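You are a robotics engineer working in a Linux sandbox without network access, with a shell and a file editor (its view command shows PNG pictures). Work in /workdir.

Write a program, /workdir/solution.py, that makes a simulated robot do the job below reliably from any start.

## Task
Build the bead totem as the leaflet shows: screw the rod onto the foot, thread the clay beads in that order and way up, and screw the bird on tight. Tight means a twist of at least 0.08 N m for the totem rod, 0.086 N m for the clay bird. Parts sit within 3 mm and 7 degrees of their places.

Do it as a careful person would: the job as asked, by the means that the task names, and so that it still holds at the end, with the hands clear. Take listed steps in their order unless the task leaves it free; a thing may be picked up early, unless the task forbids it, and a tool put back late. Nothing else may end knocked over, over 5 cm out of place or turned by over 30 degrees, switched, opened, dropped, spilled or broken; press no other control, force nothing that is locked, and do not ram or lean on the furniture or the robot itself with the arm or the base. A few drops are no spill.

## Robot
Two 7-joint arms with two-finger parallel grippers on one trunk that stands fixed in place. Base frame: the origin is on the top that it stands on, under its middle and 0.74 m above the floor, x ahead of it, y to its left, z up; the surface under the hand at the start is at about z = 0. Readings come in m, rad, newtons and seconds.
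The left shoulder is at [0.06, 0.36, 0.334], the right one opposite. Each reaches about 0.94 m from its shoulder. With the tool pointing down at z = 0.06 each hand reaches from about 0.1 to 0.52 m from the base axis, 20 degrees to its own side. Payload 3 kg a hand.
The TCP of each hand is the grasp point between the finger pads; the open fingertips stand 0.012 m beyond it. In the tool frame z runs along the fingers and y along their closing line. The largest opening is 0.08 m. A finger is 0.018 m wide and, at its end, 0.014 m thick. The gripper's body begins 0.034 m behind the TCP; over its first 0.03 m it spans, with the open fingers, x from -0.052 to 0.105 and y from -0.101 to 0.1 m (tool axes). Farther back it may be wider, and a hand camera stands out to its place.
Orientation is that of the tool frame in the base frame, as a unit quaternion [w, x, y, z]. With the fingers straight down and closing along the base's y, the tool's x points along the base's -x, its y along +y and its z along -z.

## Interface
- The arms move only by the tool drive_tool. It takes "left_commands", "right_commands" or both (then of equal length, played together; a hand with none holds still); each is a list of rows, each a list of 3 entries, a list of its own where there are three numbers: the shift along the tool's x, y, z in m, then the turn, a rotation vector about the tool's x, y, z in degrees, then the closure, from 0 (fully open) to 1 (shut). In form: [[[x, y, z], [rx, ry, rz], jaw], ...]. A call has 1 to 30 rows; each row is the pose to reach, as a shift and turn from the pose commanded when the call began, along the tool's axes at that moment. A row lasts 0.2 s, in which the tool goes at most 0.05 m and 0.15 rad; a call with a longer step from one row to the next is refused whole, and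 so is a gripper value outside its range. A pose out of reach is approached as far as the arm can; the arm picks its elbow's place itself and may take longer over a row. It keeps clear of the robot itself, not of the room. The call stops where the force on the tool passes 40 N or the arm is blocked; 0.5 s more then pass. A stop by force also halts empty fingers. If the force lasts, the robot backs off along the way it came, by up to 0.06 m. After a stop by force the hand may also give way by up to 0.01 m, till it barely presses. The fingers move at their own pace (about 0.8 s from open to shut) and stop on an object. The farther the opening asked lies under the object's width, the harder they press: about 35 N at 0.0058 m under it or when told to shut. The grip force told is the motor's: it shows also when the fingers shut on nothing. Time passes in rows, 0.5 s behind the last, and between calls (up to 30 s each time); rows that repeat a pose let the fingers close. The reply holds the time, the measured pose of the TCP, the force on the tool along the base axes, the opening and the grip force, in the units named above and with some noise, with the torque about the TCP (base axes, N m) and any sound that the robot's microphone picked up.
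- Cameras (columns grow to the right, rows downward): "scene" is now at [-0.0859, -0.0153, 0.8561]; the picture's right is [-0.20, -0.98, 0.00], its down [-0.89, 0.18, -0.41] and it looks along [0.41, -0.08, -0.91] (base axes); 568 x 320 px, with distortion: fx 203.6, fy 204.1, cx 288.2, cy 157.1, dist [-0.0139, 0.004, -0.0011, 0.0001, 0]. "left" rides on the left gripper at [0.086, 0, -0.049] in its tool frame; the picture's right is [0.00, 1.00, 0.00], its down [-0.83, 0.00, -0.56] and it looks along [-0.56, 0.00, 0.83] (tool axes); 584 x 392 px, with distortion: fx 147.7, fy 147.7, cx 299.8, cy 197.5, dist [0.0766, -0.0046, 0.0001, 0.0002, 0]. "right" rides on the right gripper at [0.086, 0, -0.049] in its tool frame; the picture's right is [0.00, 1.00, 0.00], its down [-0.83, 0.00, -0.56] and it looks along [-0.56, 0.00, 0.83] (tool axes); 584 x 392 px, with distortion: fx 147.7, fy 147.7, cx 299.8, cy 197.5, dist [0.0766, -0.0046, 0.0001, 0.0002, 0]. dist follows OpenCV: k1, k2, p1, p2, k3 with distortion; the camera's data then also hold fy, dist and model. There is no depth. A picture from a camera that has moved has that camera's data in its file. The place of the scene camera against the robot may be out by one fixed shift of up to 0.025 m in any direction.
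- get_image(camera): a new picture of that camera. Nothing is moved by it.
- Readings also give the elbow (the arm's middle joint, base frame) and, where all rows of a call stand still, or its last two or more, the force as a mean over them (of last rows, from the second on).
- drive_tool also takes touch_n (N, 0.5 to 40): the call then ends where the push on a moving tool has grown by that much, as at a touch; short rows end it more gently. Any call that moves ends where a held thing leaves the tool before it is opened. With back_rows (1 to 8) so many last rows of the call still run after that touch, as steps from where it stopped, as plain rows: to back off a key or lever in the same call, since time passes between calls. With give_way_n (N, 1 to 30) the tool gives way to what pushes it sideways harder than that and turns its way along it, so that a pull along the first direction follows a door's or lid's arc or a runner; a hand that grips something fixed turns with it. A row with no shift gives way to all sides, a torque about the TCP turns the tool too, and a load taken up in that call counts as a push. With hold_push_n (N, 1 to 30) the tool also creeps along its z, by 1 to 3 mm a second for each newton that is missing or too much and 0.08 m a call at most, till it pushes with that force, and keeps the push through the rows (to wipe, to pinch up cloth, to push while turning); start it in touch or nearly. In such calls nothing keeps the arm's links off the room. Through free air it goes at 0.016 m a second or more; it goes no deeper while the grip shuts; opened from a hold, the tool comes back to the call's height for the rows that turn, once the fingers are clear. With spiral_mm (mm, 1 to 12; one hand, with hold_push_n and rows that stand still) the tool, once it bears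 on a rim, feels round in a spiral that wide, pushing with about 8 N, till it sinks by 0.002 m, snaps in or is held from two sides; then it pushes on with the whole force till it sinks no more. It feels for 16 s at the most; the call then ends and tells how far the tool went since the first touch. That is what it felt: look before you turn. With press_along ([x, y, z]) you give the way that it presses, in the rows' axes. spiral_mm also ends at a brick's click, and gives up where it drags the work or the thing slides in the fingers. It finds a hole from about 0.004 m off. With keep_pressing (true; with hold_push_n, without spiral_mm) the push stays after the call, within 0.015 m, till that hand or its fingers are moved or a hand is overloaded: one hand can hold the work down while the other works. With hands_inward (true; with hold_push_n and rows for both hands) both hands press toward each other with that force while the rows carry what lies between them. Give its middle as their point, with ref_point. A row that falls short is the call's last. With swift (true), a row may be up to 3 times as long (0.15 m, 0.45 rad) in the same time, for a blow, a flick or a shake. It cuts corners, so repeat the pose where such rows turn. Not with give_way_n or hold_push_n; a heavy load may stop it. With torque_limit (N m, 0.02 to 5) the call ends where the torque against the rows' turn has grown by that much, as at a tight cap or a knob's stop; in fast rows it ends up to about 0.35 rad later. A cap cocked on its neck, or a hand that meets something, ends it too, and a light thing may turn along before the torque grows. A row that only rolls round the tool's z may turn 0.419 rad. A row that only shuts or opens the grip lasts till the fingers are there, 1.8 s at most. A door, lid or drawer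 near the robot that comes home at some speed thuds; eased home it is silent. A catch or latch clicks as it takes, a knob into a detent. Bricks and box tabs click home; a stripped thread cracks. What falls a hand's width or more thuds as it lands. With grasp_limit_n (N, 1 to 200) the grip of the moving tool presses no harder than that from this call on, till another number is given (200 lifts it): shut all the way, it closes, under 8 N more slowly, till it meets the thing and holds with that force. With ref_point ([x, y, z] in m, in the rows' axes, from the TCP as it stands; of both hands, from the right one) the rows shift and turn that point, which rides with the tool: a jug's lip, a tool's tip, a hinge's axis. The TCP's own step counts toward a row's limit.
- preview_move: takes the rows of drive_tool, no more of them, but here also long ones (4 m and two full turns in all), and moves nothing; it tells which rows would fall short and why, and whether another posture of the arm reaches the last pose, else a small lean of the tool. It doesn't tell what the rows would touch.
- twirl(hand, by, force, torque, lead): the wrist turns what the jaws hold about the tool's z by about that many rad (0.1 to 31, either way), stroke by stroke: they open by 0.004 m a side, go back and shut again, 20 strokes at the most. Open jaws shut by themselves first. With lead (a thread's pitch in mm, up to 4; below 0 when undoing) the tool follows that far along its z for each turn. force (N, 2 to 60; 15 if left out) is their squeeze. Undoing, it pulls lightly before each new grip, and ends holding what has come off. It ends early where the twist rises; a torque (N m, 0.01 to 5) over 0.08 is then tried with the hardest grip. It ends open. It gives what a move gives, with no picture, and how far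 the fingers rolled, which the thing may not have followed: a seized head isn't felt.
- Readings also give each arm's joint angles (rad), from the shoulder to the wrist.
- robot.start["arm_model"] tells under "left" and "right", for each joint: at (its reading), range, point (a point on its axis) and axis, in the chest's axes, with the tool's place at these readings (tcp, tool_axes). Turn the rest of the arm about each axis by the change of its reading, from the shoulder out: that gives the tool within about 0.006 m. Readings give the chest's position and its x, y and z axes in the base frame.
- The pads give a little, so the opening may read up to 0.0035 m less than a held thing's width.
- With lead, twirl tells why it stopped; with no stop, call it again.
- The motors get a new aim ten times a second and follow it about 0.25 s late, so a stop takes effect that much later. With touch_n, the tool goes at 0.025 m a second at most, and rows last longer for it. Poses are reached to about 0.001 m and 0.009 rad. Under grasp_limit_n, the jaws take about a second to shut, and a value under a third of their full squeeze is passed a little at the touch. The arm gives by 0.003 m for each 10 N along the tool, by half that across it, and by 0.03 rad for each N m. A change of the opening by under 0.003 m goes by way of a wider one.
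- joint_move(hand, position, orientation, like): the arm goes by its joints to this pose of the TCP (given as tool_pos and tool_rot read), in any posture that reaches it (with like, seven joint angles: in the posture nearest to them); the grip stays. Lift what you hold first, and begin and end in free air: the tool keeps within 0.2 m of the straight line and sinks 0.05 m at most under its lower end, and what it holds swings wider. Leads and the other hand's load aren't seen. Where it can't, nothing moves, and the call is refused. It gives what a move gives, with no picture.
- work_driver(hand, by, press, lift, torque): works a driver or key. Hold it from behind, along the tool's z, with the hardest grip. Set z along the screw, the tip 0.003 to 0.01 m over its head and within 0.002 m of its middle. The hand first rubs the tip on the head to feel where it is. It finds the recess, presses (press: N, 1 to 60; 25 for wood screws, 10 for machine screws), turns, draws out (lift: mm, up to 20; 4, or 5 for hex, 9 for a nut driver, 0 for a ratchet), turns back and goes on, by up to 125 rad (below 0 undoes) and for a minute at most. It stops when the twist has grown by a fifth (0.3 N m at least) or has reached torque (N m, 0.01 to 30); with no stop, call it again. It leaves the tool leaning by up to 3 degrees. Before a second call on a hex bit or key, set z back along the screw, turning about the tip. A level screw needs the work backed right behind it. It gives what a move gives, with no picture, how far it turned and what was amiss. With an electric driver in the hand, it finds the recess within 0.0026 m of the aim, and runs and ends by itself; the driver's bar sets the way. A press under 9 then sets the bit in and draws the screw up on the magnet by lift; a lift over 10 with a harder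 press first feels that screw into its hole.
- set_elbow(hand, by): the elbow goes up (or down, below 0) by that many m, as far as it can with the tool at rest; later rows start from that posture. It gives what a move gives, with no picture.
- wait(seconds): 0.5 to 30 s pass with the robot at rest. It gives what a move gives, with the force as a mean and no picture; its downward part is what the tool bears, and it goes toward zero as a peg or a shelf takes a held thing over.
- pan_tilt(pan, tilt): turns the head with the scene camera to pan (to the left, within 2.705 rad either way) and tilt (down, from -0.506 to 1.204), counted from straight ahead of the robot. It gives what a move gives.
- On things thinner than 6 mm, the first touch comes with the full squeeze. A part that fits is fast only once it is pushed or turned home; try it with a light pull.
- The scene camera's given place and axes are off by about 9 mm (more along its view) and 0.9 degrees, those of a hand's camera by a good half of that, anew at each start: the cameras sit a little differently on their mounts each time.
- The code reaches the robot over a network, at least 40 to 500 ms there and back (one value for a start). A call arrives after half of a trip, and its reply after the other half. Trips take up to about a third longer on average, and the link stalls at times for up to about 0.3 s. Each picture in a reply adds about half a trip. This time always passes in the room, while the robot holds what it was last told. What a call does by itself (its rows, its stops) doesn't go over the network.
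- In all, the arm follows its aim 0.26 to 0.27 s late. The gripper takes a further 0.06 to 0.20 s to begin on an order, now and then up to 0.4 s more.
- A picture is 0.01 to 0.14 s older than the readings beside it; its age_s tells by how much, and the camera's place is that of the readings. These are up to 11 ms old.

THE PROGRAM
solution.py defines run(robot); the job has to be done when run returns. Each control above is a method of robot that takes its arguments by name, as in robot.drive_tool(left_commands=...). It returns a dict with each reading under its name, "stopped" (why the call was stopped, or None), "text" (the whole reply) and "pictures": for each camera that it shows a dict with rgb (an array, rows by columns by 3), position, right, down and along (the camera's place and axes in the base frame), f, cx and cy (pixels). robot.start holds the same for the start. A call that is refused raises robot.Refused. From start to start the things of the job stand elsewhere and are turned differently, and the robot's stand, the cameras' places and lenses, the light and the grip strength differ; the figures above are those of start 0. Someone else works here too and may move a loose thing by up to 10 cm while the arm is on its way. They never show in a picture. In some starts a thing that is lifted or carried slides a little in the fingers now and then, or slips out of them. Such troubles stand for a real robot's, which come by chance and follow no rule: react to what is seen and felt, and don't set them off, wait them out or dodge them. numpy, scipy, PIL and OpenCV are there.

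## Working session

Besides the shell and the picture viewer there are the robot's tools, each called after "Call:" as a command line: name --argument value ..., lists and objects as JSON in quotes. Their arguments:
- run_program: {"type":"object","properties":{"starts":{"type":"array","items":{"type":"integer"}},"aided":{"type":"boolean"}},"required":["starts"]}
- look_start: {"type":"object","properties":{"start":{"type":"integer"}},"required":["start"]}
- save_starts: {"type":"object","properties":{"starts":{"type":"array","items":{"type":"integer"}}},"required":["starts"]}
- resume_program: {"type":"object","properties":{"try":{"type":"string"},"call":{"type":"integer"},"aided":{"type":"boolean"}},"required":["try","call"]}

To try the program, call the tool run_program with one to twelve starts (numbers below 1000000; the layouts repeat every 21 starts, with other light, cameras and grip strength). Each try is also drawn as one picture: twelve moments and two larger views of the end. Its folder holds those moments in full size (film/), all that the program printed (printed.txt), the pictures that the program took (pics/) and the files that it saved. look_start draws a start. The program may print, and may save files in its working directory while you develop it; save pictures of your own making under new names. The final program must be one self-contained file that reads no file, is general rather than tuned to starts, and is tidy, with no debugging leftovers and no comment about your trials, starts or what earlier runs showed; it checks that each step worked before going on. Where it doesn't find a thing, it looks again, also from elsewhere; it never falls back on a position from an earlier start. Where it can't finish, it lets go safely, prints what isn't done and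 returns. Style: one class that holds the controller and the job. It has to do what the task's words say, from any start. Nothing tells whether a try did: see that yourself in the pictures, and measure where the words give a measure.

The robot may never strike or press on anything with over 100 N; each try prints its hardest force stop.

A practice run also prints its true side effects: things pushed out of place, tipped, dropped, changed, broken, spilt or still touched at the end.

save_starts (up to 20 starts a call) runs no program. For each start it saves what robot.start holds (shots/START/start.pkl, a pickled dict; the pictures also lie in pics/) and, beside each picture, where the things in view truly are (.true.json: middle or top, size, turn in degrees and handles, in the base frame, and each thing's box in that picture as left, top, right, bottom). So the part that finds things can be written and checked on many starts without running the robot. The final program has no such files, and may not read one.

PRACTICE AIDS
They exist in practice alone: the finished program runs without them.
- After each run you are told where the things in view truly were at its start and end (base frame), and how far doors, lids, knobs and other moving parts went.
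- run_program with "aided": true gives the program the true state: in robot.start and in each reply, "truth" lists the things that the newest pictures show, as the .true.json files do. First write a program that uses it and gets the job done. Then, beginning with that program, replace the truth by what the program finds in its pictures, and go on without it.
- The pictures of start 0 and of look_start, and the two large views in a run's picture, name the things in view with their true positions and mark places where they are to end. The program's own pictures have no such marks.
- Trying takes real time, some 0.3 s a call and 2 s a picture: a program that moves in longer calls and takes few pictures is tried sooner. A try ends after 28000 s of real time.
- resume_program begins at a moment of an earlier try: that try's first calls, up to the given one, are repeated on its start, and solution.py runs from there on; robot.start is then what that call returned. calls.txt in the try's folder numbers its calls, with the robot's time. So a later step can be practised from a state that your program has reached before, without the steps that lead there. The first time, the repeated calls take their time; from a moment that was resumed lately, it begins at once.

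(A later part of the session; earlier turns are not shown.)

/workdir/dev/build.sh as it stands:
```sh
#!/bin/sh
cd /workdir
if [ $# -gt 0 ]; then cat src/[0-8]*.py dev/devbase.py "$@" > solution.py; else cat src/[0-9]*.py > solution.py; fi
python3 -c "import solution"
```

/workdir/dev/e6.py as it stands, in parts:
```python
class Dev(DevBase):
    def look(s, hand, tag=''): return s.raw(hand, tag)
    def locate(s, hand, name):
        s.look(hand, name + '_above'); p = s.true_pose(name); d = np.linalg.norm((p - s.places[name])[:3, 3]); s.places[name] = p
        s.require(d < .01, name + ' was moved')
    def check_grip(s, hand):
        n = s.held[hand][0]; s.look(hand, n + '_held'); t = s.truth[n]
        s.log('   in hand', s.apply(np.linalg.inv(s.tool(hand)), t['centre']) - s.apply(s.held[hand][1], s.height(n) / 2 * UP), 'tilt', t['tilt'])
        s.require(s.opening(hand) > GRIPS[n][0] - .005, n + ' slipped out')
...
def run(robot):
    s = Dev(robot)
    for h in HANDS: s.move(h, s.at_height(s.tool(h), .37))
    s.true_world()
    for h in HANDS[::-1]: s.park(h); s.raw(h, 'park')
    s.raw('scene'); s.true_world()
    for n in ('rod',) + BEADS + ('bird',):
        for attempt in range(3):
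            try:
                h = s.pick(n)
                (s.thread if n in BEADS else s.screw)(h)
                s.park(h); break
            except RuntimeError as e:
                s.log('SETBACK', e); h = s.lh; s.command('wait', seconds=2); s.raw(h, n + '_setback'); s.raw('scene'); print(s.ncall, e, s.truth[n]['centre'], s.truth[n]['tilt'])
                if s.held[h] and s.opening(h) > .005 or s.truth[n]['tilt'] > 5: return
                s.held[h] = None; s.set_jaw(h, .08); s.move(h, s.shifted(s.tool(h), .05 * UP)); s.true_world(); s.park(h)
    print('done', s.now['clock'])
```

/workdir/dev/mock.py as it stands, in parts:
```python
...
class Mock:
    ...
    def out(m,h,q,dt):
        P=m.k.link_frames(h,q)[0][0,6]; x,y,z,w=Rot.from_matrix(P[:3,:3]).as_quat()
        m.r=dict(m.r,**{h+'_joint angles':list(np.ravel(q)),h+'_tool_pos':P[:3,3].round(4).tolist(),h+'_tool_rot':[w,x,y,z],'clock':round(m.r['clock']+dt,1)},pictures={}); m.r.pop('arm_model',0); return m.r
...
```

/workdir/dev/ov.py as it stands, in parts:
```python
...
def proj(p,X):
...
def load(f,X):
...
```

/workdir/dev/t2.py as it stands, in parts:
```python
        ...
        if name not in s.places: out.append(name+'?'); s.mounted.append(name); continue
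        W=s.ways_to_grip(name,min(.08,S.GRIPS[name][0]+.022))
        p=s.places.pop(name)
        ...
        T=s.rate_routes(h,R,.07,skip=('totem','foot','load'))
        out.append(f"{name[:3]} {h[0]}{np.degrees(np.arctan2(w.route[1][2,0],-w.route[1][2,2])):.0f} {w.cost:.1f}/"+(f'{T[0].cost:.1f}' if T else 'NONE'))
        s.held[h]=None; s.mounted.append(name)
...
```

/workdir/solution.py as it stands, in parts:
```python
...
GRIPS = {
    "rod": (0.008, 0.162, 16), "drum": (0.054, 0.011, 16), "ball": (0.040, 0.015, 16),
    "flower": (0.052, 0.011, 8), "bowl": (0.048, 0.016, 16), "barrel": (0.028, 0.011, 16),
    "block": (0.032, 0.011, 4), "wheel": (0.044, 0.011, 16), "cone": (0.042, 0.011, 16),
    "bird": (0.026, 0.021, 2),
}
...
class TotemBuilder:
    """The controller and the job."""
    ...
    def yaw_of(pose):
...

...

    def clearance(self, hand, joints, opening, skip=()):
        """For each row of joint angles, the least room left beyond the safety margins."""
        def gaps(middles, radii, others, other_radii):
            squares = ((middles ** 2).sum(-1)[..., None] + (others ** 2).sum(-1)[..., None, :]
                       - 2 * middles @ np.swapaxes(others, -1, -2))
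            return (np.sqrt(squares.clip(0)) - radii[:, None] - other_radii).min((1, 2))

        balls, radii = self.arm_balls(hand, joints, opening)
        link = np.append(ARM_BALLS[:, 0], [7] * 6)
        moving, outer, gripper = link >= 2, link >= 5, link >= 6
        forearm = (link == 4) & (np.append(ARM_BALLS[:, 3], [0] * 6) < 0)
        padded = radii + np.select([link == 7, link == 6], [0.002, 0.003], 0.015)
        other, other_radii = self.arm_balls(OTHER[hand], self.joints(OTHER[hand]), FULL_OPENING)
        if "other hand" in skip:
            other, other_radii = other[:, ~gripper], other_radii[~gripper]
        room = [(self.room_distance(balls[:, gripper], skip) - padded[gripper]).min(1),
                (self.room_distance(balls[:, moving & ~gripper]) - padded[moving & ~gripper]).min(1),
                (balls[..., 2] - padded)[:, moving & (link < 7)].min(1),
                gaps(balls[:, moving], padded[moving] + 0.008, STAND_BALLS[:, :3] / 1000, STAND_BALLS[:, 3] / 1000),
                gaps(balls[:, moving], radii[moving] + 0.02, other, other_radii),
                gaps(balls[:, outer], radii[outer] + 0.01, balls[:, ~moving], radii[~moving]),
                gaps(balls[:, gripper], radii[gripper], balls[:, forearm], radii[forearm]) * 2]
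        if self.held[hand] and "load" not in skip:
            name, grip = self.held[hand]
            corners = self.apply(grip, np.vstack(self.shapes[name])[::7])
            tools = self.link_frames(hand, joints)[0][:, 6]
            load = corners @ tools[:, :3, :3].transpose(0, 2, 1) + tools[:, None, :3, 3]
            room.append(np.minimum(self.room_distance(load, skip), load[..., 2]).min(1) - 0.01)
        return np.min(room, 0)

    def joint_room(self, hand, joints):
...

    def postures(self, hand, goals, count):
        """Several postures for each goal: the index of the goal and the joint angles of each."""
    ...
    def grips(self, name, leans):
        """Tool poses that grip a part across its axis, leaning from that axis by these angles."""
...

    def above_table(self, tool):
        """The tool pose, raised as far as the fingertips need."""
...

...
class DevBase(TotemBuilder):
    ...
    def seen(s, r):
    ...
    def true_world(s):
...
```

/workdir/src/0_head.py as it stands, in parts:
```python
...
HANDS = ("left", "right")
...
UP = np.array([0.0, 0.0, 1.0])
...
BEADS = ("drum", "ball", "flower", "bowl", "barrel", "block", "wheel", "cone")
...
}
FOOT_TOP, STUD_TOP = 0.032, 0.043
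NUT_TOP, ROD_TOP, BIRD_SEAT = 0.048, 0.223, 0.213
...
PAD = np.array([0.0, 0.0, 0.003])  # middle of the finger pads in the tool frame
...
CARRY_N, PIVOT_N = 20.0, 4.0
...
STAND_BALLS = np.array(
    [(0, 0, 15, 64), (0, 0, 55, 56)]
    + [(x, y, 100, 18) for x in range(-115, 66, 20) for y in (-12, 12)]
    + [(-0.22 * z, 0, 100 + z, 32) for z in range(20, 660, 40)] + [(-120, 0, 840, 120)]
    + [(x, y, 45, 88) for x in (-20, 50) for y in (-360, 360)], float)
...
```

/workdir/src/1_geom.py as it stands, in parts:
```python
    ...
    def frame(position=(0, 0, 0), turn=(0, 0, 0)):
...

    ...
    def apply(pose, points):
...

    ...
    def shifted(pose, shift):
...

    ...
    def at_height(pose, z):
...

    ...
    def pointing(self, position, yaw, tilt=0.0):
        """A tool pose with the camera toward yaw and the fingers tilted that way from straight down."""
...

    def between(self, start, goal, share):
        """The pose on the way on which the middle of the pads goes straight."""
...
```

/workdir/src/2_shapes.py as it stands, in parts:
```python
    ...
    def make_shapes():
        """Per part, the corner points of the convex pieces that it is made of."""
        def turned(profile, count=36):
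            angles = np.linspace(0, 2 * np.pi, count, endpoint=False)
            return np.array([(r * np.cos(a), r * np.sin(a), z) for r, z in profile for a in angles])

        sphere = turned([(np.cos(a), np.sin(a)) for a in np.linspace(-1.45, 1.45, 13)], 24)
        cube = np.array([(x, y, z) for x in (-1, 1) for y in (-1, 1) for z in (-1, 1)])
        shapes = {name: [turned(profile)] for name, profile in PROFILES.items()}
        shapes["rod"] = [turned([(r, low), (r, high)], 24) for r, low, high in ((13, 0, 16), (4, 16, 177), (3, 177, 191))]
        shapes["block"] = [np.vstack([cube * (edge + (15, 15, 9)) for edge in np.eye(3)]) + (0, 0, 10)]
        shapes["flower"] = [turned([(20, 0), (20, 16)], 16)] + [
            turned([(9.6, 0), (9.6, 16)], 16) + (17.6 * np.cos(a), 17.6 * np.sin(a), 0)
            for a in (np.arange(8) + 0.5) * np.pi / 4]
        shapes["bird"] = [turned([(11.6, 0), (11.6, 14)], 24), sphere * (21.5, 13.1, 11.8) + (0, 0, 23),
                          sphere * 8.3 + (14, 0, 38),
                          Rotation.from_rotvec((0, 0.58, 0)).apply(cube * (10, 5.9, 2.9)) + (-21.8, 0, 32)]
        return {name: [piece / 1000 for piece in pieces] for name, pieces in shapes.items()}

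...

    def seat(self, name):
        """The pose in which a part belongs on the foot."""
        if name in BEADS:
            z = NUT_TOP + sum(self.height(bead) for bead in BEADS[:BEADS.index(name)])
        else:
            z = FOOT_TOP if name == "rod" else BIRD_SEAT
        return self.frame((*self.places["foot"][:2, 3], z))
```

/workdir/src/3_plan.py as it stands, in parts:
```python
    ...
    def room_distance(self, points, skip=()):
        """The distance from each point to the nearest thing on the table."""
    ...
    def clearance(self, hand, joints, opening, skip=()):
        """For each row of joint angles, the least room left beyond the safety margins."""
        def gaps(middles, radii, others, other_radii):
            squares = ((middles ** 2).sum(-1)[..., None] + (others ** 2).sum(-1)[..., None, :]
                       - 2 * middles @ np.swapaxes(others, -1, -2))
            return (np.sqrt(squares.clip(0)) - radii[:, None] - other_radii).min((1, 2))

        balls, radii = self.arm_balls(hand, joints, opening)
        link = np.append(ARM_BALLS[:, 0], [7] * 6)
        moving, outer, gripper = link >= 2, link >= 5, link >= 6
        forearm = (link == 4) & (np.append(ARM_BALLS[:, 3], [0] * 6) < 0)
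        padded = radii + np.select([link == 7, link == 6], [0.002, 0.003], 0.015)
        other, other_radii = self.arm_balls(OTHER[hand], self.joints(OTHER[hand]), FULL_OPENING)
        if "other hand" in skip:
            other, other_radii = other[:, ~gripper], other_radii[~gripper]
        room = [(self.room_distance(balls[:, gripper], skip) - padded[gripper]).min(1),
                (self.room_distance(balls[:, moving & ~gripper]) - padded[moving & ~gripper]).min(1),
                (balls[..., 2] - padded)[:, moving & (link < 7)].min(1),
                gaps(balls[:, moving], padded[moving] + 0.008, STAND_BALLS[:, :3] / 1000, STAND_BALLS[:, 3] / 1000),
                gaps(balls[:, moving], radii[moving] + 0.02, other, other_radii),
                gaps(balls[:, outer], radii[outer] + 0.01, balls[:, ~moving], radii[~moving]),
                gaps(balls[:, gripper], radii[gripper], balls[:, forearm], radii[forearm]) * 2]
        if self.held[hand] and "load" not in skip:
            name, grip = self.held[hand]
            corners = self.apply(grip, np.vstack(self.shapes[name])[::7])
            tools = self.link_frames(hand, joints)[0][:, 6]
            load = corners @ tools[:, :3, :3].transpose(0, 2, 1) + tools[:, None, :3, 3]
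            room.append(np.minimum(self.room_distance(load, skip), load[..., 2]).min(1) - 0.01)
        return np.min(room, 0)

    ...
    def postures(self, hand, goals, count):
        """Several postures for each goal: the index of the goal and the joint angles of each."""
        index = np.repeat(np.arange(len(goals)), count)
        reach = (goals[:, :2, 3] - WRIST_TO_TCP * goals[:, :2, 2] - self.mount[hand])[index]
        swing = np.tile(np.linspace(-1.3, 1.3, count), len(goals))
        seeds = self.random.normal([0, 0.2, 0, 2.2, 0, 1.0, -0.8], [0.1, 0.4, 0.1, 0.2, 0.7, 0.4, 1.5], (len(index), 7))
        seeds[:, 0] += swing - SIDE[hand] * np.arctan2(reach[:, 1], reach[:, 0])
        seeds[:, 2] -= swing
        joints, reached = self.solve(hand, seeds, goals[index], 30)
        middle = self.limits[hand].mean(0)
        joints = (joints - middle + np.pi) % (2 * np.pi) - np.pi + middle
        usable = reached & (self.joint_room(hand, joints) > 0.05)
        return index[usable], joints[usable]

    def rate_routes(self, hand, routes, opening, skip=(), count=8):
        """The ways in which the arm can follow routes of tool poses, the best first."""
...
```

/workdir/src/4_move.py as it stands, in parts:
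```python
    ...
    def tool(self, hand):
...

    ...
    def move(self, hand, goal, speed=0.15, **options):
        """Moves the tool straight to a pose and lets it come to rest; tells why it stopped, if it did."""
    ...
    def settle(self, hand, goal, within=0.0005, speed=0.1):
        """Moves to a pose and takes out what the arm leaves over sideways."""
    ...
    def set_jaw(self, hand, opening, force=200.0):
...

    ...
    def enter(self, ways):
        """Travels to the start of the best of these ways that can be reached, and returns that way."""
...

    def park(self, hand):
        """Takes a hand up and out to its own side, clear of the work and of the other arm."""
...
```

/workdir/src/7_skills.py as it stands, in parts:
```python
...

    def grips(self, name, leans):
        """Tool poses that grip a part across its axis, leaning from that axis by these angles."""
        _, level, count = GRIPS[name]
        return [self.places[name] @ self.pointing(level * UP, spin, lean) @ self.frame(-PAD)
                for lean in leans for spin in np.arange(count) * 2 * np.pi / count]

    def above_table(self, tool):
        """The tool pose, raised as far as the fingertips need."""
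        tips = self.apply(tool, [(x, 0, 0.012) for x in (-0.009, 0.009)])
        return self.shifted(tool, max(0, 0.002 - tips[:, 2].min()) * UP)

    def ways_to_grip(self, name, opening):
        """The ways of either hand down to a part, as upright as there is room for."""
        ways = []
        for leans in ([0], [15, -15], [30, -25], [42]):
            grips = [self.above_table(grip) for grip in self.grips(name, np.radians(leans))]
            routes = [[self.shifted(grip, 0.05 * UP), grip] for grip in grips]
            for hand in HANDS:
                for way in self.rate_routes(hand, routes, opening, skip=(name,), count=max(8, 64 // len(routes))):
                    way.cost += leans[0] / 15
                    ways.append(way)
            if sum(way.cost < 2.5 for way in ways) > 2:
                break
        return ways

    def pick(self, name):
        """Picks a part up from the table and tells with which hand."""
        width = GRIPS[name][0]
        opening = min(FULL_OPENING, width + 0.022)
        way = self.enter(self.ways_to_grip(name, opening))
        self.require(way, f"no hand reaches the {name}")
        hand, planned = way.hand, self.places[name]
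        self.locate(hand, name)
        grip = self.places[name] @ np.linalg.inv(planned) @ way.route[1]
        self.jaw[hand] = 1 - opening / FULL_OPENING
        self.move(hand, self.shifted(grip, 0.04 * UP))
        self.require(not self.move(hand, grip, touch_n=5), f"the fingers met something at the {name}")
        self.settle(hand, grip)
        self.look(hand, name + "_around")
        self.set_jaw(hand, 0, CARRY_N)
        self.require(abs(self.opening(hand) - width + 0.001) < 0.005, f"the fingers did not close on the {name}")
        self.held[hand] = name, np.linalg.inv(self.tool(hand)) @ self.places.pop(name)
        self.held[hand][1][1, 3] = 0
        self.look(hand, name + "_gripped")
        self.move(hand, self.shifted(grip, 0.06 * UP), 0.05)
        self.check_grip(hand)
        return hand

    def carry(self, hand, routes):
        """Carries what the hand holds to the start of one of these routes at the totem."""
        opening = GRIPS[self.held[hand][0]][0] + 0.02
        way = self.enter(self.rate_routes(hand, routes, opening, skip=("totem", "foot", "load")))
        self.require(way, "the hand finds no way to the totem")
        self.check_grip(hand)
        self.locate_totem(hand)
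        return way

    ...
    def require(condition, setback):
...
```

```bash
cd /workdir && cat > dev/t3.py <<'E'
import sys; sys.path.insert(0,'dev')
from mock import *
import solution as S, inspect, textwrap
os.chdir('/tmp')
src=textwrap.dedent(inspect.getsource(S.TotemBuilder.clearance)).replace('return np.min(room, 0)','return np.array(room)').replace('def clearance','def parts'); exec(src,S.__dict__)
for a in sys.argv[1:]:
    n,name=a.split(':'); m=Mock(int(n)); s=S.DevBase(m); s.true_world()
    for h in S.HANDS: s.now=m.out(h,np.array(S.PARKED),0)
    O=('rod',)+S.BEADS+('bird',)
    for k in O[:O.index(name)]: s.places.pop(k,0); s.mounted.append(k)
    print(a,s.places[name][:2,3],round(np.degrees(s.yaw_of(s.places[name]))),'foot',s.places['foot'][:2,3])
    L=[0,15,-15,30,-25,42]; G=np.array([s.above_table(g) for g in s.grips(name,np.radians(L))])
    for h in S.HANDS:
        i,q=s.postures(h,G,40); R=S.parts(s,h,q,min(.08,S.GRIPS[name][0]+.022)); c=R.min(0); seen=set()
        for k in np.argsort(-c):
            if i[k] in seen: continue
            seen.add(i[k]); print('  ',h,'lean',L[i[k]//S.GRIPS[name][2]],'az',round(np.degrees(s.yaw_of(G[i[k]]))),(R[:,k]*1000).round(),'slack',s.joint_room(h,q[k]).round(2),q[k].round(1))
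            if len(seen)>1: break
E
python3 dev/t3.py 0:bowl 5:block 6:bird 10:bird 12:block 18:wheel 0:rod 3:bowl
```

```text
0:bowl [ 0.112 -0.041] 98 foot [ 0.28 -0.15]
   left lean 42 az -150 [  5.  15.  11.   5. 180. 199. 180.] slack 0.14 [-2.7 -0.9 -2.7  2.2 -2.3 -0.4 -2.7]
   left lean 30 az -150 [  5.  95.  24.  -1. 172. 202. 210.] slack 0.49 [ 2.1  0.5 -0.7  2.5  1.7  0.8  0.4]
   right lean 42 az -150 [  5.  91.  11.   5. 104. 190. 235.] slack 0.58 [ 2.   0.6 -0.7  2.5  0.9  1.2 -0.1]
   right lean 30 az -150 [  5.  45.  24.  -1. 180. 160. 240.] slack 0.38 [ 0.3  0.5  0.8  2.7 -0.2  0.6  0.7]
5:block [ 0.114 -0.04 ] 125 foot [ 0.28 -0.05]
   left lean 42 az -145 [ -1.  16.  10.   7. 189. 197. 217.] slack 0.48 [ 1.9  0.5 -0.6  2.6  1.8  1.   0.3]
   left lean -25 az -55 [ -1.  31.  13.  -0.  71. 278. 244.] slack 0.54 [ 1.7  0.5 -0.3  2.4  0.5  0.8 -3.1]
   right lean 42 az -145 [ -1.  16.  10.   7. 128. 199. 244.] slack 0.55 [1.1 0.4 0.1 2.5 0.5 0.9 0.2]
   right lean -25 az -55 [ -1.  47.  13.  -0. 279.  82. 244.] slack 0.24 [-0.7  1.4  1.   2.8 -2.1  0.8  0. ]
6:bird [0.103 0.048] -50 foot [ 0.23 -0.1 ]
   left lean 30 az 130 [ -3. -12.  29. -30. 143. 178. 214.] slack 0.4 [0.7 0.4 0.5 2.6 0.  0.7 0.4]
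   left lean -25 az -50 [ -4.  10.  20. -36. 150. 146. 241.] slack 0.35 [ 0.4  0.4  0.8  2.7 -0.3  0.6 -2.5]
   right lean 30 az 130 [ -3. -12.  29. -30. 104. 198. 224.] slack 0.55 [0.8 0.5 0.6 2.5 2.  0.1 0.2]
   right lean -25 az -50 [ -4.  10.  20. -36.  95. 198. 235.] slack 0.5 [ 1.8  0.4 -0.2  2.5  1.9  0.4 -2.5]
10:bird [0.084 0.024] 93 foot [ 0.28 -0.05]
   left lean 30 az -87 [ -3.  77.  29. -42. 206.  41. 240.] slack 0.19 [ 0.   0.7  1.   2.8 -2.7  0.6 -1.2]
   left lean -25 az 93 [ -3.  78.  20. -45. 238.  58. 235.] slack 0.2 [ 2.7  0.5 -0.9  2.7  2.6  0.4 -2.2]
   right lean 42 az -87 [ -5.  76.  16. -34.  17. 263. 239.] slack 0.86 [ 0.9  0.7  0.6  2.2 -0.4  1.2  0.2]
   right lean 30 az -87 [ -3.  77.  29. -42.  39. 240. 243.] slack 0.7 [ 0.7  0.6  0.7  2.3 -0.6  1.   0.3]
12:block [ 0.156 -0.228] 71 foot [ 0.23 -0.1 ]
   left lean -15 az 71 [ -2.  16.  31.   8.  29. 338. 231.] slack 0.86 [ 1.7  0.7 -0.2  2.1  1.   0.3 -1.3]
   left lean 42 az 161 [ -3.  23.  10.  -0.  -0. 386. 183.] slack 0.79 [0.9 0.9 0.4 1.6 0.3 1.1 0.7]
   right lean 0 az 71 [ -1.  52.  40.  15. 394.  23. 203.] slack 0.12 [ 0.4  0.3  0.2  2.9 -2.5  0.1 -1.3]
   right lean -15 az 71 [ -2.  14.  31.  32. 262.  39. 188.] slack 0.23 [ 1.6  0.6 -0.8  2.8 -2.1 -0.3 -1.4]
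18:wheel [ 0.106 -0.034] 98 foot [ 0.28 -0.15]
   left lean 30 az -150 [  5.  99.  23.  -2. 176. 135. 210.] slack 0.25 [ 0.2  0.7  0.8  2.7 -0.4 -0.1  1.8]
   left lean 42 az -150 [  5.  95.  10.  -2. 184. 191. 223.] slack 0.48 [1.1 0.4 0.2 2.6 1.6 0.6 0.3]
   right lean 30 az -150 [  5.  99.  23.  -2. 123. 184. 244.] slack 0.46 [ 2.   0.5 -0.6  2.6  0.9  0.9 -0. ]
   right lean 42 az -150 [  5.  90.  10.  -2. 115. 194. 243.] slack 0.56 [ 1.5  0.5 -0.2  2.5  0.7  1.   0.1]
0:rod [ 0.32 -0.44] 180 foot [ 0.28 -0.15]
   left lean 42 az -90 [  5.  87. 169. 134.  59. 400. 226.] slack 0.21 [ 0.9  1.   0.5  1.4 -0.3  0.2 -3.4]
   left lean 42 az -135 [  5.  87. 169. 171. 118. 422. 239.] slack 0.09 [ 0.6  1.4  1.2  0.9 -0.5  1.   2. ]
   right lean 42 az 180 [  5.  87. 169. 195. 442. 134. 219.] slack 0.42 [-0.8 -0.1  0.6  2.6 -0.1  1.3 -0.2]
   right lean 42 az 90 [  5.  87. 169. 157. 383.  96. 233.] slack 0.23 [-1.5 -0.4  0.9  2.8  0.9  1.4  0.3]
3:bowl [0.055 0.16 ] 160 foot [0.28 0.05]
   left lean -25 az -65 [  5.  97.  15.   7. 235.  82. 240.] slack 0.09 [ 2.4  0.3 -0.7  2.9  0.9  0.5 -3.4]
   left lean -25 az 47 [  5.  97.  15.   6. 307.  10. 234.] slack 0.05 [ 0.8  0.2  0.6  3.   2.5  0.4 -3.5]
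   right lean -25 az -65 [  5.   8.  15.   7.  49. 264. 205.] slack 0.06 [ 1.1  0.7  0.3  2.  -2.7 -0.1  2. ]
   right lean 15 az 115 [  5.  28.  40.   8.  28. 273. 181.] slack 0.16 [ 1.6  0.7 -0.3  1.9 -2.3 -0.4 -1.3]
```

```bash
cd /workdir && cat > /tmp/post.py <<'E'
import sys; sys.path.insert(0,'dev'); sys.path.insert(0,'.')
from ov import *; import solution as S
X=pickle.load(open('/tmp/X8.pkl','rb')); L=[]
for r in X:
    for f in sorted(glob.glob(r+'/p*_[lr]*.pkl')):
        p,d=load(f,X[r]); c=(np.array([.03,0,.09])-p['C'])@p['R']
        if c[2]>0 and abs(c[0]/c[2])<1.3 and -1<c[1]/c[2]<.8: L.append((np.linalg.norm(c),f,p))
L.sort(key=lambda a:a[0]); ims=[]
for _,f,p in L[:3]+[l for l in L if 'sv' in l[1]][:3]:
    print(f,p['C']); c=proj(p,np.array([.03,0,.08]))[0]; s=2.2
    im=cv2.warpAffine(p['rgb'][:,:,::-1].copy(),np.array([[-s,0,260+s*c[0]],[0,-s,230+s*c[1]]]),(520,460),flags=cv2.INTER_CUBIC)
    for u in (c-proj(p,S.STAND_BALLS[:28,:3]/1000))*s+[260,230]: cv2.circle(im,tuple(u.clip(-999,999).round().astype(int).tolist()),2,(255,255,0),-1)
    ims.append(im)
cv2.imwrite('v/a.png',np.vstack([np.hstack(ims[i:i+3]) for i in (0,3)]))
E
python3 /tmp/post.py
```

```text
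runs/008_start14/p022_left_sv.pkl [ 0.36 -0.02  0.33]
runs/008_start14/p013_left_sv.pkl [0.28 0.13 0.39]
runs/008_start14/p032_right_sv.pkl [ 0.27 -0.12  0.39]
runs/008_start14/p022_left_sv.pkl [ 0.36 -0.02  0.33]
runs/008_start14/p013_left_sv.pkl [0.28 0.13 0.39]
runs/008_start14/p032_right_sv.pkl [ 0.27 -0.12  0.39]
```

View /workdir/v/a.png

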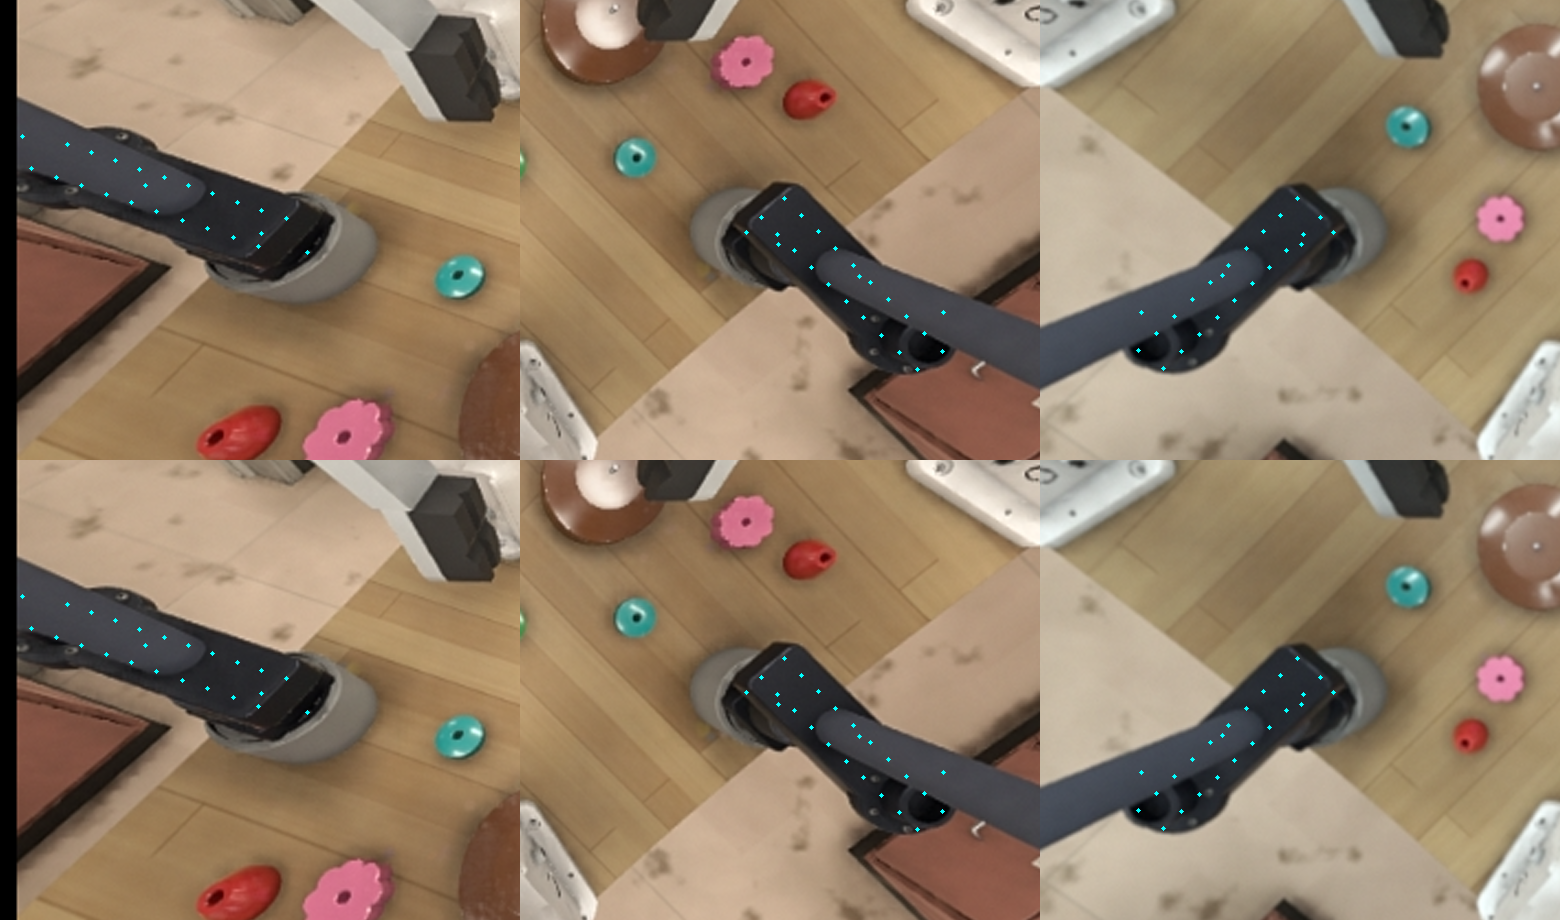

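```bash
cd /workdir && python3 - <<'E'
s=open('src/7_skills.py').read()
a=s.index('    def grips('); b=s.index('    def carry(')
s=s[:a]+'''    def above_table(self, tool):
        """The tool pose, raised as far as the fingertips need."""
        tips = self.apply(tool, [(x, 0, 0.012) for x in (-0.009, 0.009)])
        return self.shifted(tool, max(0, 0.002 - tips[:, 2].min()) * UP)

    def grip_choices(self, name):
        """Sets of grips as (tool poses, width, whether the part can be mounted so), the best first."""
        width, level, count = GRIPS[name]

        def around(point, leans, count):
            return [self.places[name] @ self.pointing(point, spin, lean) @ self.frame(-PAD)
                    for lean in np.radians(leans) for spin in np.arange(count) * 2 * np.pi / count]

        yield around(level * UP, [0], count), width, True
        for leans in ([15, -15], [30, -25, 42]):
            yield around(level * UP, leans, count), width, name in BEADS
        if name == "bird":
            yield around(BIRD_HEAD, [0, 25, 45, 55, 63], 24), 0.017, False
        else:
            yield around(level * UP, [0, 15, -15, 30, -25, 42], 32), 2 * self.radius(name), count > 8

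    def ways_to_grip(self, name):
        """The ways of either hand to a part, as upright as there is room for."""
        ways = []
        for rank, (grips, width, final) in enumerate(self.grip_choices(name)):
            routes = [[grip @ self.frame((0, 0, -0.05)), grip] for grip in map(self.above_table, grips)]
            opening = min(FULL_OPENING, width + 0.02)
            for hand in HANDS:
                for way in self.rate_routes(hand, routes, opening, skip=(name,), count=max(10, 200 // len(routes))):
                    way.cost += 1.5 * rank + 3 * (not final)
                    way.opening, way.final = opening, final
                    ways.append(way)
            if sum(way.cost < 2 + 1.5 * rank for way in ways) > 4:
                break
        return ways

    def pick(self, name):
        """Picks a part up from the table; tells with which hand and whether it can be mounted so."""
        way = self.enter(self.ways_to_grip(name))
        self.require(way, f"no hand reaches the {name}")
        hand, planned = way.hand, self.places[name]
        self.locate(hand, name)
        near, grip = self.places[name] @ np.linalg.inv(planned) @ way.route
        self.jaw[hand] = 1 - way.opening / FULL_OPENING
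        self.move(hand, self.between(near, grip, 0.2))
        self.require(not self.move(hand, grip, touch_n=5), f"the fingers met something at the {name}")
        self.settle(hand, grip)
        self.look(hand, name + "_around")
        self.set_jaw(hand, 0, CARRY_N)
        self.require(self.opening(hand) > 0.003, f"the fingers did not close on the {name}")
        self.held[hand] = name, np.linalg.inv(self.tool(hand)) @ self.places.pop(name)
        if way.final:
            self.held[hand][1][1, 3] = 0
        self.look(hand, name + "_gripped")
        self.move(hand, near, 0.05)
        self.check_grip(hand)
        return hand, way.final

    def set_down(self, hand):
        """Stands the held part upright on a free spot where it is easy to grip."""
        name, grip = self.held[hand]
        spots = np.array([(x, y, 0) for x in np.arange(0.2, 0.47, 0.02) for y in np.arange(-0.45, 0.3, 0.02)])
        room = np.min([self.room_distance(spots) - 0.06,
                       np.linalg.norm(spots - self.places["foot"][:3, 3], axis=1) - 0.16,
                       *(np.linalg.norm(spots[:, :2] - mount, axis=1) - 0.28 for mount in self.mount.values())], 0)
        downs = [self.frame(spot, spin * UP) @ np.linalg.inv(grip)
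                 for spot in spots[np.argsort(-room)[:16:3]] for spin in np.arange(12) * np.pi / 6]
        way = self.enter(self.rate_routes(hand, [[self.shifted(down, 0.05 * UP), down] for down in downs],
                                          FULL_OPENING, skip=("load",)))
        self.require(way, f"there is no room to set the {name} down")
        self.check_grip(hand)
        self.move(hand, self.shifted(way.route[1], 0.008 * UP))
        self.move(hand, self.shifted(way.route[1], -0.003 * UP), 0.008, touch_n=2.5)
        self.places[name] = self.at_height(self.tool(hand) @ grip, 0)
        self.set_jaw(hand, FULL_OPENING)
        self.held[hand] = None
        self.move(hand, way.route[0])

'''+s[b:]
open('src/7_skills.py','w').write(s)
s=open('src/2_shapes.py').read()
s=s.replace("sphere * 8.3 + (14, 0, 38)","sphere * 8.3 + 1000 * BIRD_HEAD").replace('''    def seat(''','''    def radius(self, name):
        return np.linalg.norm(np.vstack(self.shapes[name])[:, :2], axis=1).max()

    def seat(''')
open('src/2_shapes.py','w').write(s)
s=open('src/0_head.py').read()
s=s.replace("FOOT_TOP, STUD","BIRD_HEAD = np.array([0.014, 0.0, 0.038])\nFOOT_TOP, STUD")
open('src/0_head.py','w').write(s)
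s=open('src/3_plan.py').read()
s=s.replace("0.2, 0.7, 0.4, 1.5]","0.2, 1.3, 0.4, 1.5]").replace("padded[moving] + 0.008","padded[moving] + 0.004")
open('src/3_plan.py','w').write(s)
s=open('dev/t2.py').read()
s=s.replace("s.ways_to_grip(name,min(.08,S.GRIPS[name][0]+.022))","s.ways_to_grip(name)").replace("else 'NONE')","else 'NONE' if w.final else 'relay')")
s=s.replace("        out.append(f\"{name[:3]}","        if w.cost>2 or not T or T[0].cost>2 or name=='rod': out.append(f\"{name[:3]}")
open('dev/t2.py','w').write(s)
s=open('dev/e6.py').read()
s=s.replace("h = s.pick(n)\n","h, final = s.pick(n)\n                if not final: s.set_down(h); s.park(h); continue\n")
open('dev/e6.py','w').write(s)
E
dev/build.sh dev/e6.py; export OMP_NUM_THREADS=1 OPENBLAS_NUM_THREADS=1; python3 dev/t2.py $(seq 0 10) > /tmp/a.txt & python3 dev/t2.py $(seq 11 20) > /tmp/b.txt; wait; cat /tmp/a.txt /tmp/b.txt
```

```text
0 rod r0 4.6/2.0|flo l-15 2.2/2.4|bow r42 4.3/0.1 4
1 rod r0 4.6/2.0|flo l-15 2.8/1.5|bar l-15 3.6/1.2|blo r0 3.2/1.5 4
2 rod r0 4.6/2.0|blo l-15 5.5/0.5 4
3 rod l0 0.0/0.5|flo l-15 2.4/0.7|bow r-15 3.9/0.3|con r-15 3.4/0.0 4
4 rod r0 4.6/2.0|dru r0 0.9/2.3|bar l-15 3.3/2.4 4
5 rod l0 0.1/0.1|blo l-25 5.5/0.4 4
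6 rod l0 0.8/0.1|bal l-15 2.4/2.1|flo r-15 3.0/2.1|con l-15 2.1/0.0|bir r55 8.0/2.7 4
7 rod l0 1.7/0.0|bal l-25 4.0/1.8 4
8 rod l0 0.0/0.5 3
9 rod l0 1.7/0.0|bir l0 3.5/0.0 3
10 rod l0 0.1/0.1|dru l-15 2.7/0.6|bir r55 8.3/0.3 3
11 rod l0 0.0/0.5|whe r0 3.3/0.1 4
12 rod l0 0.8/0.1|bal l0 0.4/2.0|flo l-15 2.1/1.3|blo r-15 10.1/2.2 4
13 rod l0 0.1/0.1 3
14 rod l0 0.1/0.1 3
15 rod l0 1.7/0.0|bal l0 0.3/4.3|whe l-25 3.8/0.9 3
16 rod l0 0.1/0.1 3
17 rod l0 0.1/0.1|whe l15 4.2/0.1 3
18 rod r0 4.6/2.0|dru r0 0.3/2.2|whe r30 6.2/0.2 4
19 rod r0 4.6/2.0|dru l0 0.3/3.4|con l-15 2.1/0.0 4
20 rod l0 0.1/0.1 3
```

Call:
run_program --starts '[0,3,6,10]' --aided true

```text
start 0: the program ran to its end; ended at 839 s after 409 calls; force stops 2, the hardest at 50 N; side effects: totem flower on the floor; picture: runs/009_start0/film.png
truly, at the start (base frame, m): clay drum bead middle [0.269, -0.339, 0.01], turned 97.0 degrees; clay ball bead middle [0.191, 0.116, 0.015], turned 81.0 degrees; clay flower bead middle [0.148, -0.237, 0.008], turned 179.0 degrees; clay bowl bead middle [0.112, -0.041, 0.011], turned 98.0 degrees; clay barrel bead middle [0.408, -0.116, 0.009], turned -161.0 degrees; clay block bead middle [0.507, -0.358, 0.01], turned -150.0 degrees; clay wheel bead middle [0.435, -0.201, 0.008], turned 75.0 degrees; clay cone bead middle [0.325, -0.546, 0.012], turned -18.0 degrees; totem rod middle [0.32, -0.44, 0.107], turned 180.0 degrees; clay bird middle [0.399, 0.064, 0.023], turned 11.0 degrees; leaflet middle [0.592, -0.079, 0.133], turned -89.0 degrees; totem foot middle [0.28, -0.15, 0.022], turned -90.0 degrees
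truly, at the end (base frame, m): clay drum bead middle [0.193, -0.2, 0.01], turned -69.0 degrees; clay ball bead middle [0.184, -0.092, 0.019], turned -76.0 degrees; clay flower bead middle [0.481, -2.364, -0.732], turned 138.0 degrees; clay bowl bead middle [0.112, -0.041, 0.011], turned 98.0 degrees; clay barrel bead middle [0.304, 0.042, 0.009], turned 156.0 degrees; clay block bead middle [0.349, -0.194, 0.021], turned -122.0 degrees; clay wheel bead middle [0.395, -0.362, 0.008], turned -174.0 degrees; clay cone bead middle [0.213, -0.187, 0.035], turned 144.0 degrees; totem rod middle [0.33, -0.26, 0.008], turned -32.0 degrees; clay bird middle [0.431, -0.221, 0.013], turned -49.0 degrees; leaflet middle [0.589, 0.47, 0.133], turned -90.0 degrees; mold half middle [0.338, 0.621, 0.04], turned 100.0 degrees; mold half middle [0.247, 0.684, 0.04], turned -80.0 degrees
82 the fingers met something at the drum [0.269, -0.339, 0.01] 0
192 the fingers met something at the bowl [0.112, -0.041, 0.011] 0
202 the fingers met something at the bowl [0.112, -0.041, 0.011] 0
212 the fingers met something at the bowl [0.112, -0.041, 0.011] 0
done 838.5

start 3: the program ran to its end; ended at 310 s after 161 calls; force stops 0; side effects: totem flower is still touched; picture: runs/009_start3/film.png
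truly, at the start (base frame, m): clay drum bead middle [0.29, -0.102, 0.01], turned -122.0 degrees; clay ball bead middle [0.147, 0.135, 0.015], turned 21.0 degrees; clay flower bead middle [0.138, -0.043, 0.008], turned -133.0 degrees; clay bowl bead middle [0.055, 0.16, 0.011], turned 160.0 degrees; clay barrel bead middle [0.356, -0.052, 0.009], turned 89.0 degrees; clay block bead middle [0.377, -0.33, 0.01], turned 170.0 degrees; clay wheel bead middle [0.283, 0.212, 0.008], turned 4.0 degrees; clay cone bead middle [0.186, -0.308, 0.012], turned 140.0 degrees; totem rod middle [0.32, -0.24, 0.107], turned 180.0 degrees; clay bird middle [0.359, 0.333, 0.023], turned -92.0 degrees; leaflet middle [0.595, -0.029, 0.133], turned -87.0 degrees; totem foot middle [0.28, 0.05, 0.022], turned -90.0 degrees
truly, at the end (base frame, m): clay drum bead middle [0.278, 0.048, 0.058], turned -145.0 degrees; clay ball bead middle [0.278, 0.05, 0.083], turned -59.0 degrees; clay flower bead middle [0.279, 0.05, 0.189], turned -90.0 degrees; clay bowl bead middle [0.055, 0.16, 0.011], turned 160.0 degrees; clay barrel bead middle [0.356, -0.052, 0.009], turned 89.0 degrees; clay block bead middle [0.377, -0.33, 0.01], turned 170.0 degrees; clay wheel bead middle [0.283, 0.212, 0.008], turned 4.0 degrees; clay cone bead middle [0.186, -0.308, 0.012], turned 140.0 degrees; totem rod middle [0.278, 0.049, 0.128], turned -159.0 degrees; clay bird middle [0.359, 0.333, 0.023], turned -92.0 degrees; totem foot middle [0.278, 0.049, 0.022], turned -91.0 degrees; leaflet middle [0.595, -0.029, 0.133], turned -87.0 degrees; thumb nut middle [0.288, 0.435, 0.008], turned -180.0 degrees; thumb nut middle [0.225, 0.445, 0.008], turned -180.0 degrees
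135 flower slipped out [0.14, -0.046, 0.008] 0
161 the flower sticks on the rod [0.279, 0.05, 0.189] 2

start 6: the program ran to its end; ended at 474 s after 366 calls; force stops 7, the hardest at 50 N; side effects: totem wheel on the floor; picture: runs/009_start6/film.png
truly, at the start (base frame, m): clay drum bead middle [0.286, 0.037, 0.01], turned 170.0 degrees; clay ball bead middle [0.09, -0.097, 0.015], turned 90.0 degrees; clay flower bead middle [0.115, -0.226, 0.008], turned -126.0 degrees; clay bowl bead middle [0.19, 0.102, 0.011], turned 160.0 degrees; clay barrel bead middle [0.213, 0.007, 0.009], turned -157.0 degrees; clay block bead middle [0.341, -0.108, 0.01], turned 13.0 degrees; clay wheel bead middle [0.352, 0.142, 0.008], turned 29.0 degrees; clay cone bead middle [0.249, -0.222, 0.012], turned 41.0 degrees; totem rod middle [0.27, -0.39, 0.107], turned 180.0 degrees; clay bird middle [0.103, 0.048, 0.023], turned -50.0 degrees; leaflet middle [0.533, -0.139, 0.133], turned -93.0 degrees
truly, at the end (base frame, m): clay drum bead middle [0.172, -0.11, 0.036], turned 117.0 degrees; clay ball bead middle [0.271, -0.068, 0.043], turned -86.0 degrees; clay flower bead middle [0.447, -0.542, 0.028], turned -66.0 degrees; clay bowl bead middle [0.175, -0.195, 0.011], turned 42.0 degrees; clay barrel bead middle [0.227, -0.087, 0.046], turned -61.0 degrees; clay block bead middle [0.341, -0.108, 0.01], turned 13.0 degrees; clay cone bead middle [0.26, -0.252, 0.012], turned 90.0 degrees; totem rod middle [0.27, -0.39, 0.107], turned 180.0 degrees; clay bird middle [0.103, 0.049, 0.023], turned -42.0 degrees; leaflet middle [0.539, 0.52, 0.133], turned -90.0 degrees; mold half middle [0.288, 0.671, 0.04], turned 100.0 degrees
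17 no hand reaches the rod [0.27, -0.39, 0.107] 0
33 no hand reaches the rod [0.27, -0.39, 0.107] 0
51 no hand reaches the rod [0.27, -0.39, 0.107] 0
218 no hand reaches the block [0.341, -0.108, 0.01] 0
224 no hand reaches the block [0.341, -0.108, 0.01] 0
230 no hand reaches the block [0.341, -0.108, 0.01] 0
295 the fingers met something at the bird [0.103, 0.048, 0.023] 0
307 the fingers met something at the bird [0.103, 0.049, 0.023] 0
318 the fingers met something at the bird [0.103, 0.049, 0.023] 0
done 474.3

start 10: the program ran to its end; ended at 269 s after 118 calls; force stops 1, the hardest at 40 N; side effects: totem ball is still touched; picture: runs/009_start10/film.png
truly, at the start (base frame, m): clay drum bead middle [0.2, -0.266, 0.01], turned -24.0 degrees; clay ball bead middle [0.436, -0.063, 0.015], turned -52.0 degrees; clay flower bead middle [0.187, -0.179, 0.008], turned 80.0 degrees; clay bowl bead middle [0.377, 0.064, 0.011], turned 164.0 degrees; clay barrel bead middle [0.188, 0.201, 0.009], turned 128.0 degrees; clay block bead middle [0.253, -0.195, 0.01], turned 107.0 degrees; clay wheel bead middle [0.137, 0.127, 0.008], turned -172.0 degrees; clay cone bead middle [0.378, -0.166, 0.012], turned 106.0 degrees; totem rod middle [0.32, -0.34, 0.107], turned 180.0 degrees; clay bird middle [0.084, 0.024, 0.023], turned 93.0 degrees; leaflet middle [0.597, -0.044, 0.133], turned -90.0 degrees; totem foot middle [0.28, -0.05, 0.022], turned -90.0 degrees
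truly, at the end (base frame, m): clay drum bead middle [0.279, -0.05, 0.058], turned 34.0 degrees; clay ball bead middle [0.279, -0.05, 0.195], turned -157.0 degrees; clay flower bead middle [0.187, -0.179, 0.008], turned 80.0 degrees; clay bowl bead middle [0.377, 0.064, 0.011], turned 164.0 degrees; clay barrel bead middle [0.188, 0.201, 0.009], turned 128.0 degrees; clay block bead middle [0.253, -0.195, 0.01], turned 107.0 degrees; clay wheel bead middle [0.137, 0.127, 0.008], turned -172.0 degrees; clay cone bead middle [0.378, -0.166, 0.012], turned 106.0 degrees; totem rod middle [0.279, -0.05, 0.128], turned -34.0 degrees; clay bird middle [0.084, 0.024, 0.023], turned 93.0 degrees; totem foot middle [0.279, -0.05, 0.022], turned -90.0 degrees; leaflet middle [0.597, -0.045, 0.133], turned -91.0 degrees; thumb nut middle [0.288, 0.335, 0.008], turned -180.0 degrees; thumb nut middle [0.225, 0.345, 0.008], turned -180.0 degrees
93 the fingers met something at the ball [0.436, -0.063, 0.015] 0
118 the ball sticks on the rod [0.279, -0.05, 0.195] 0
```

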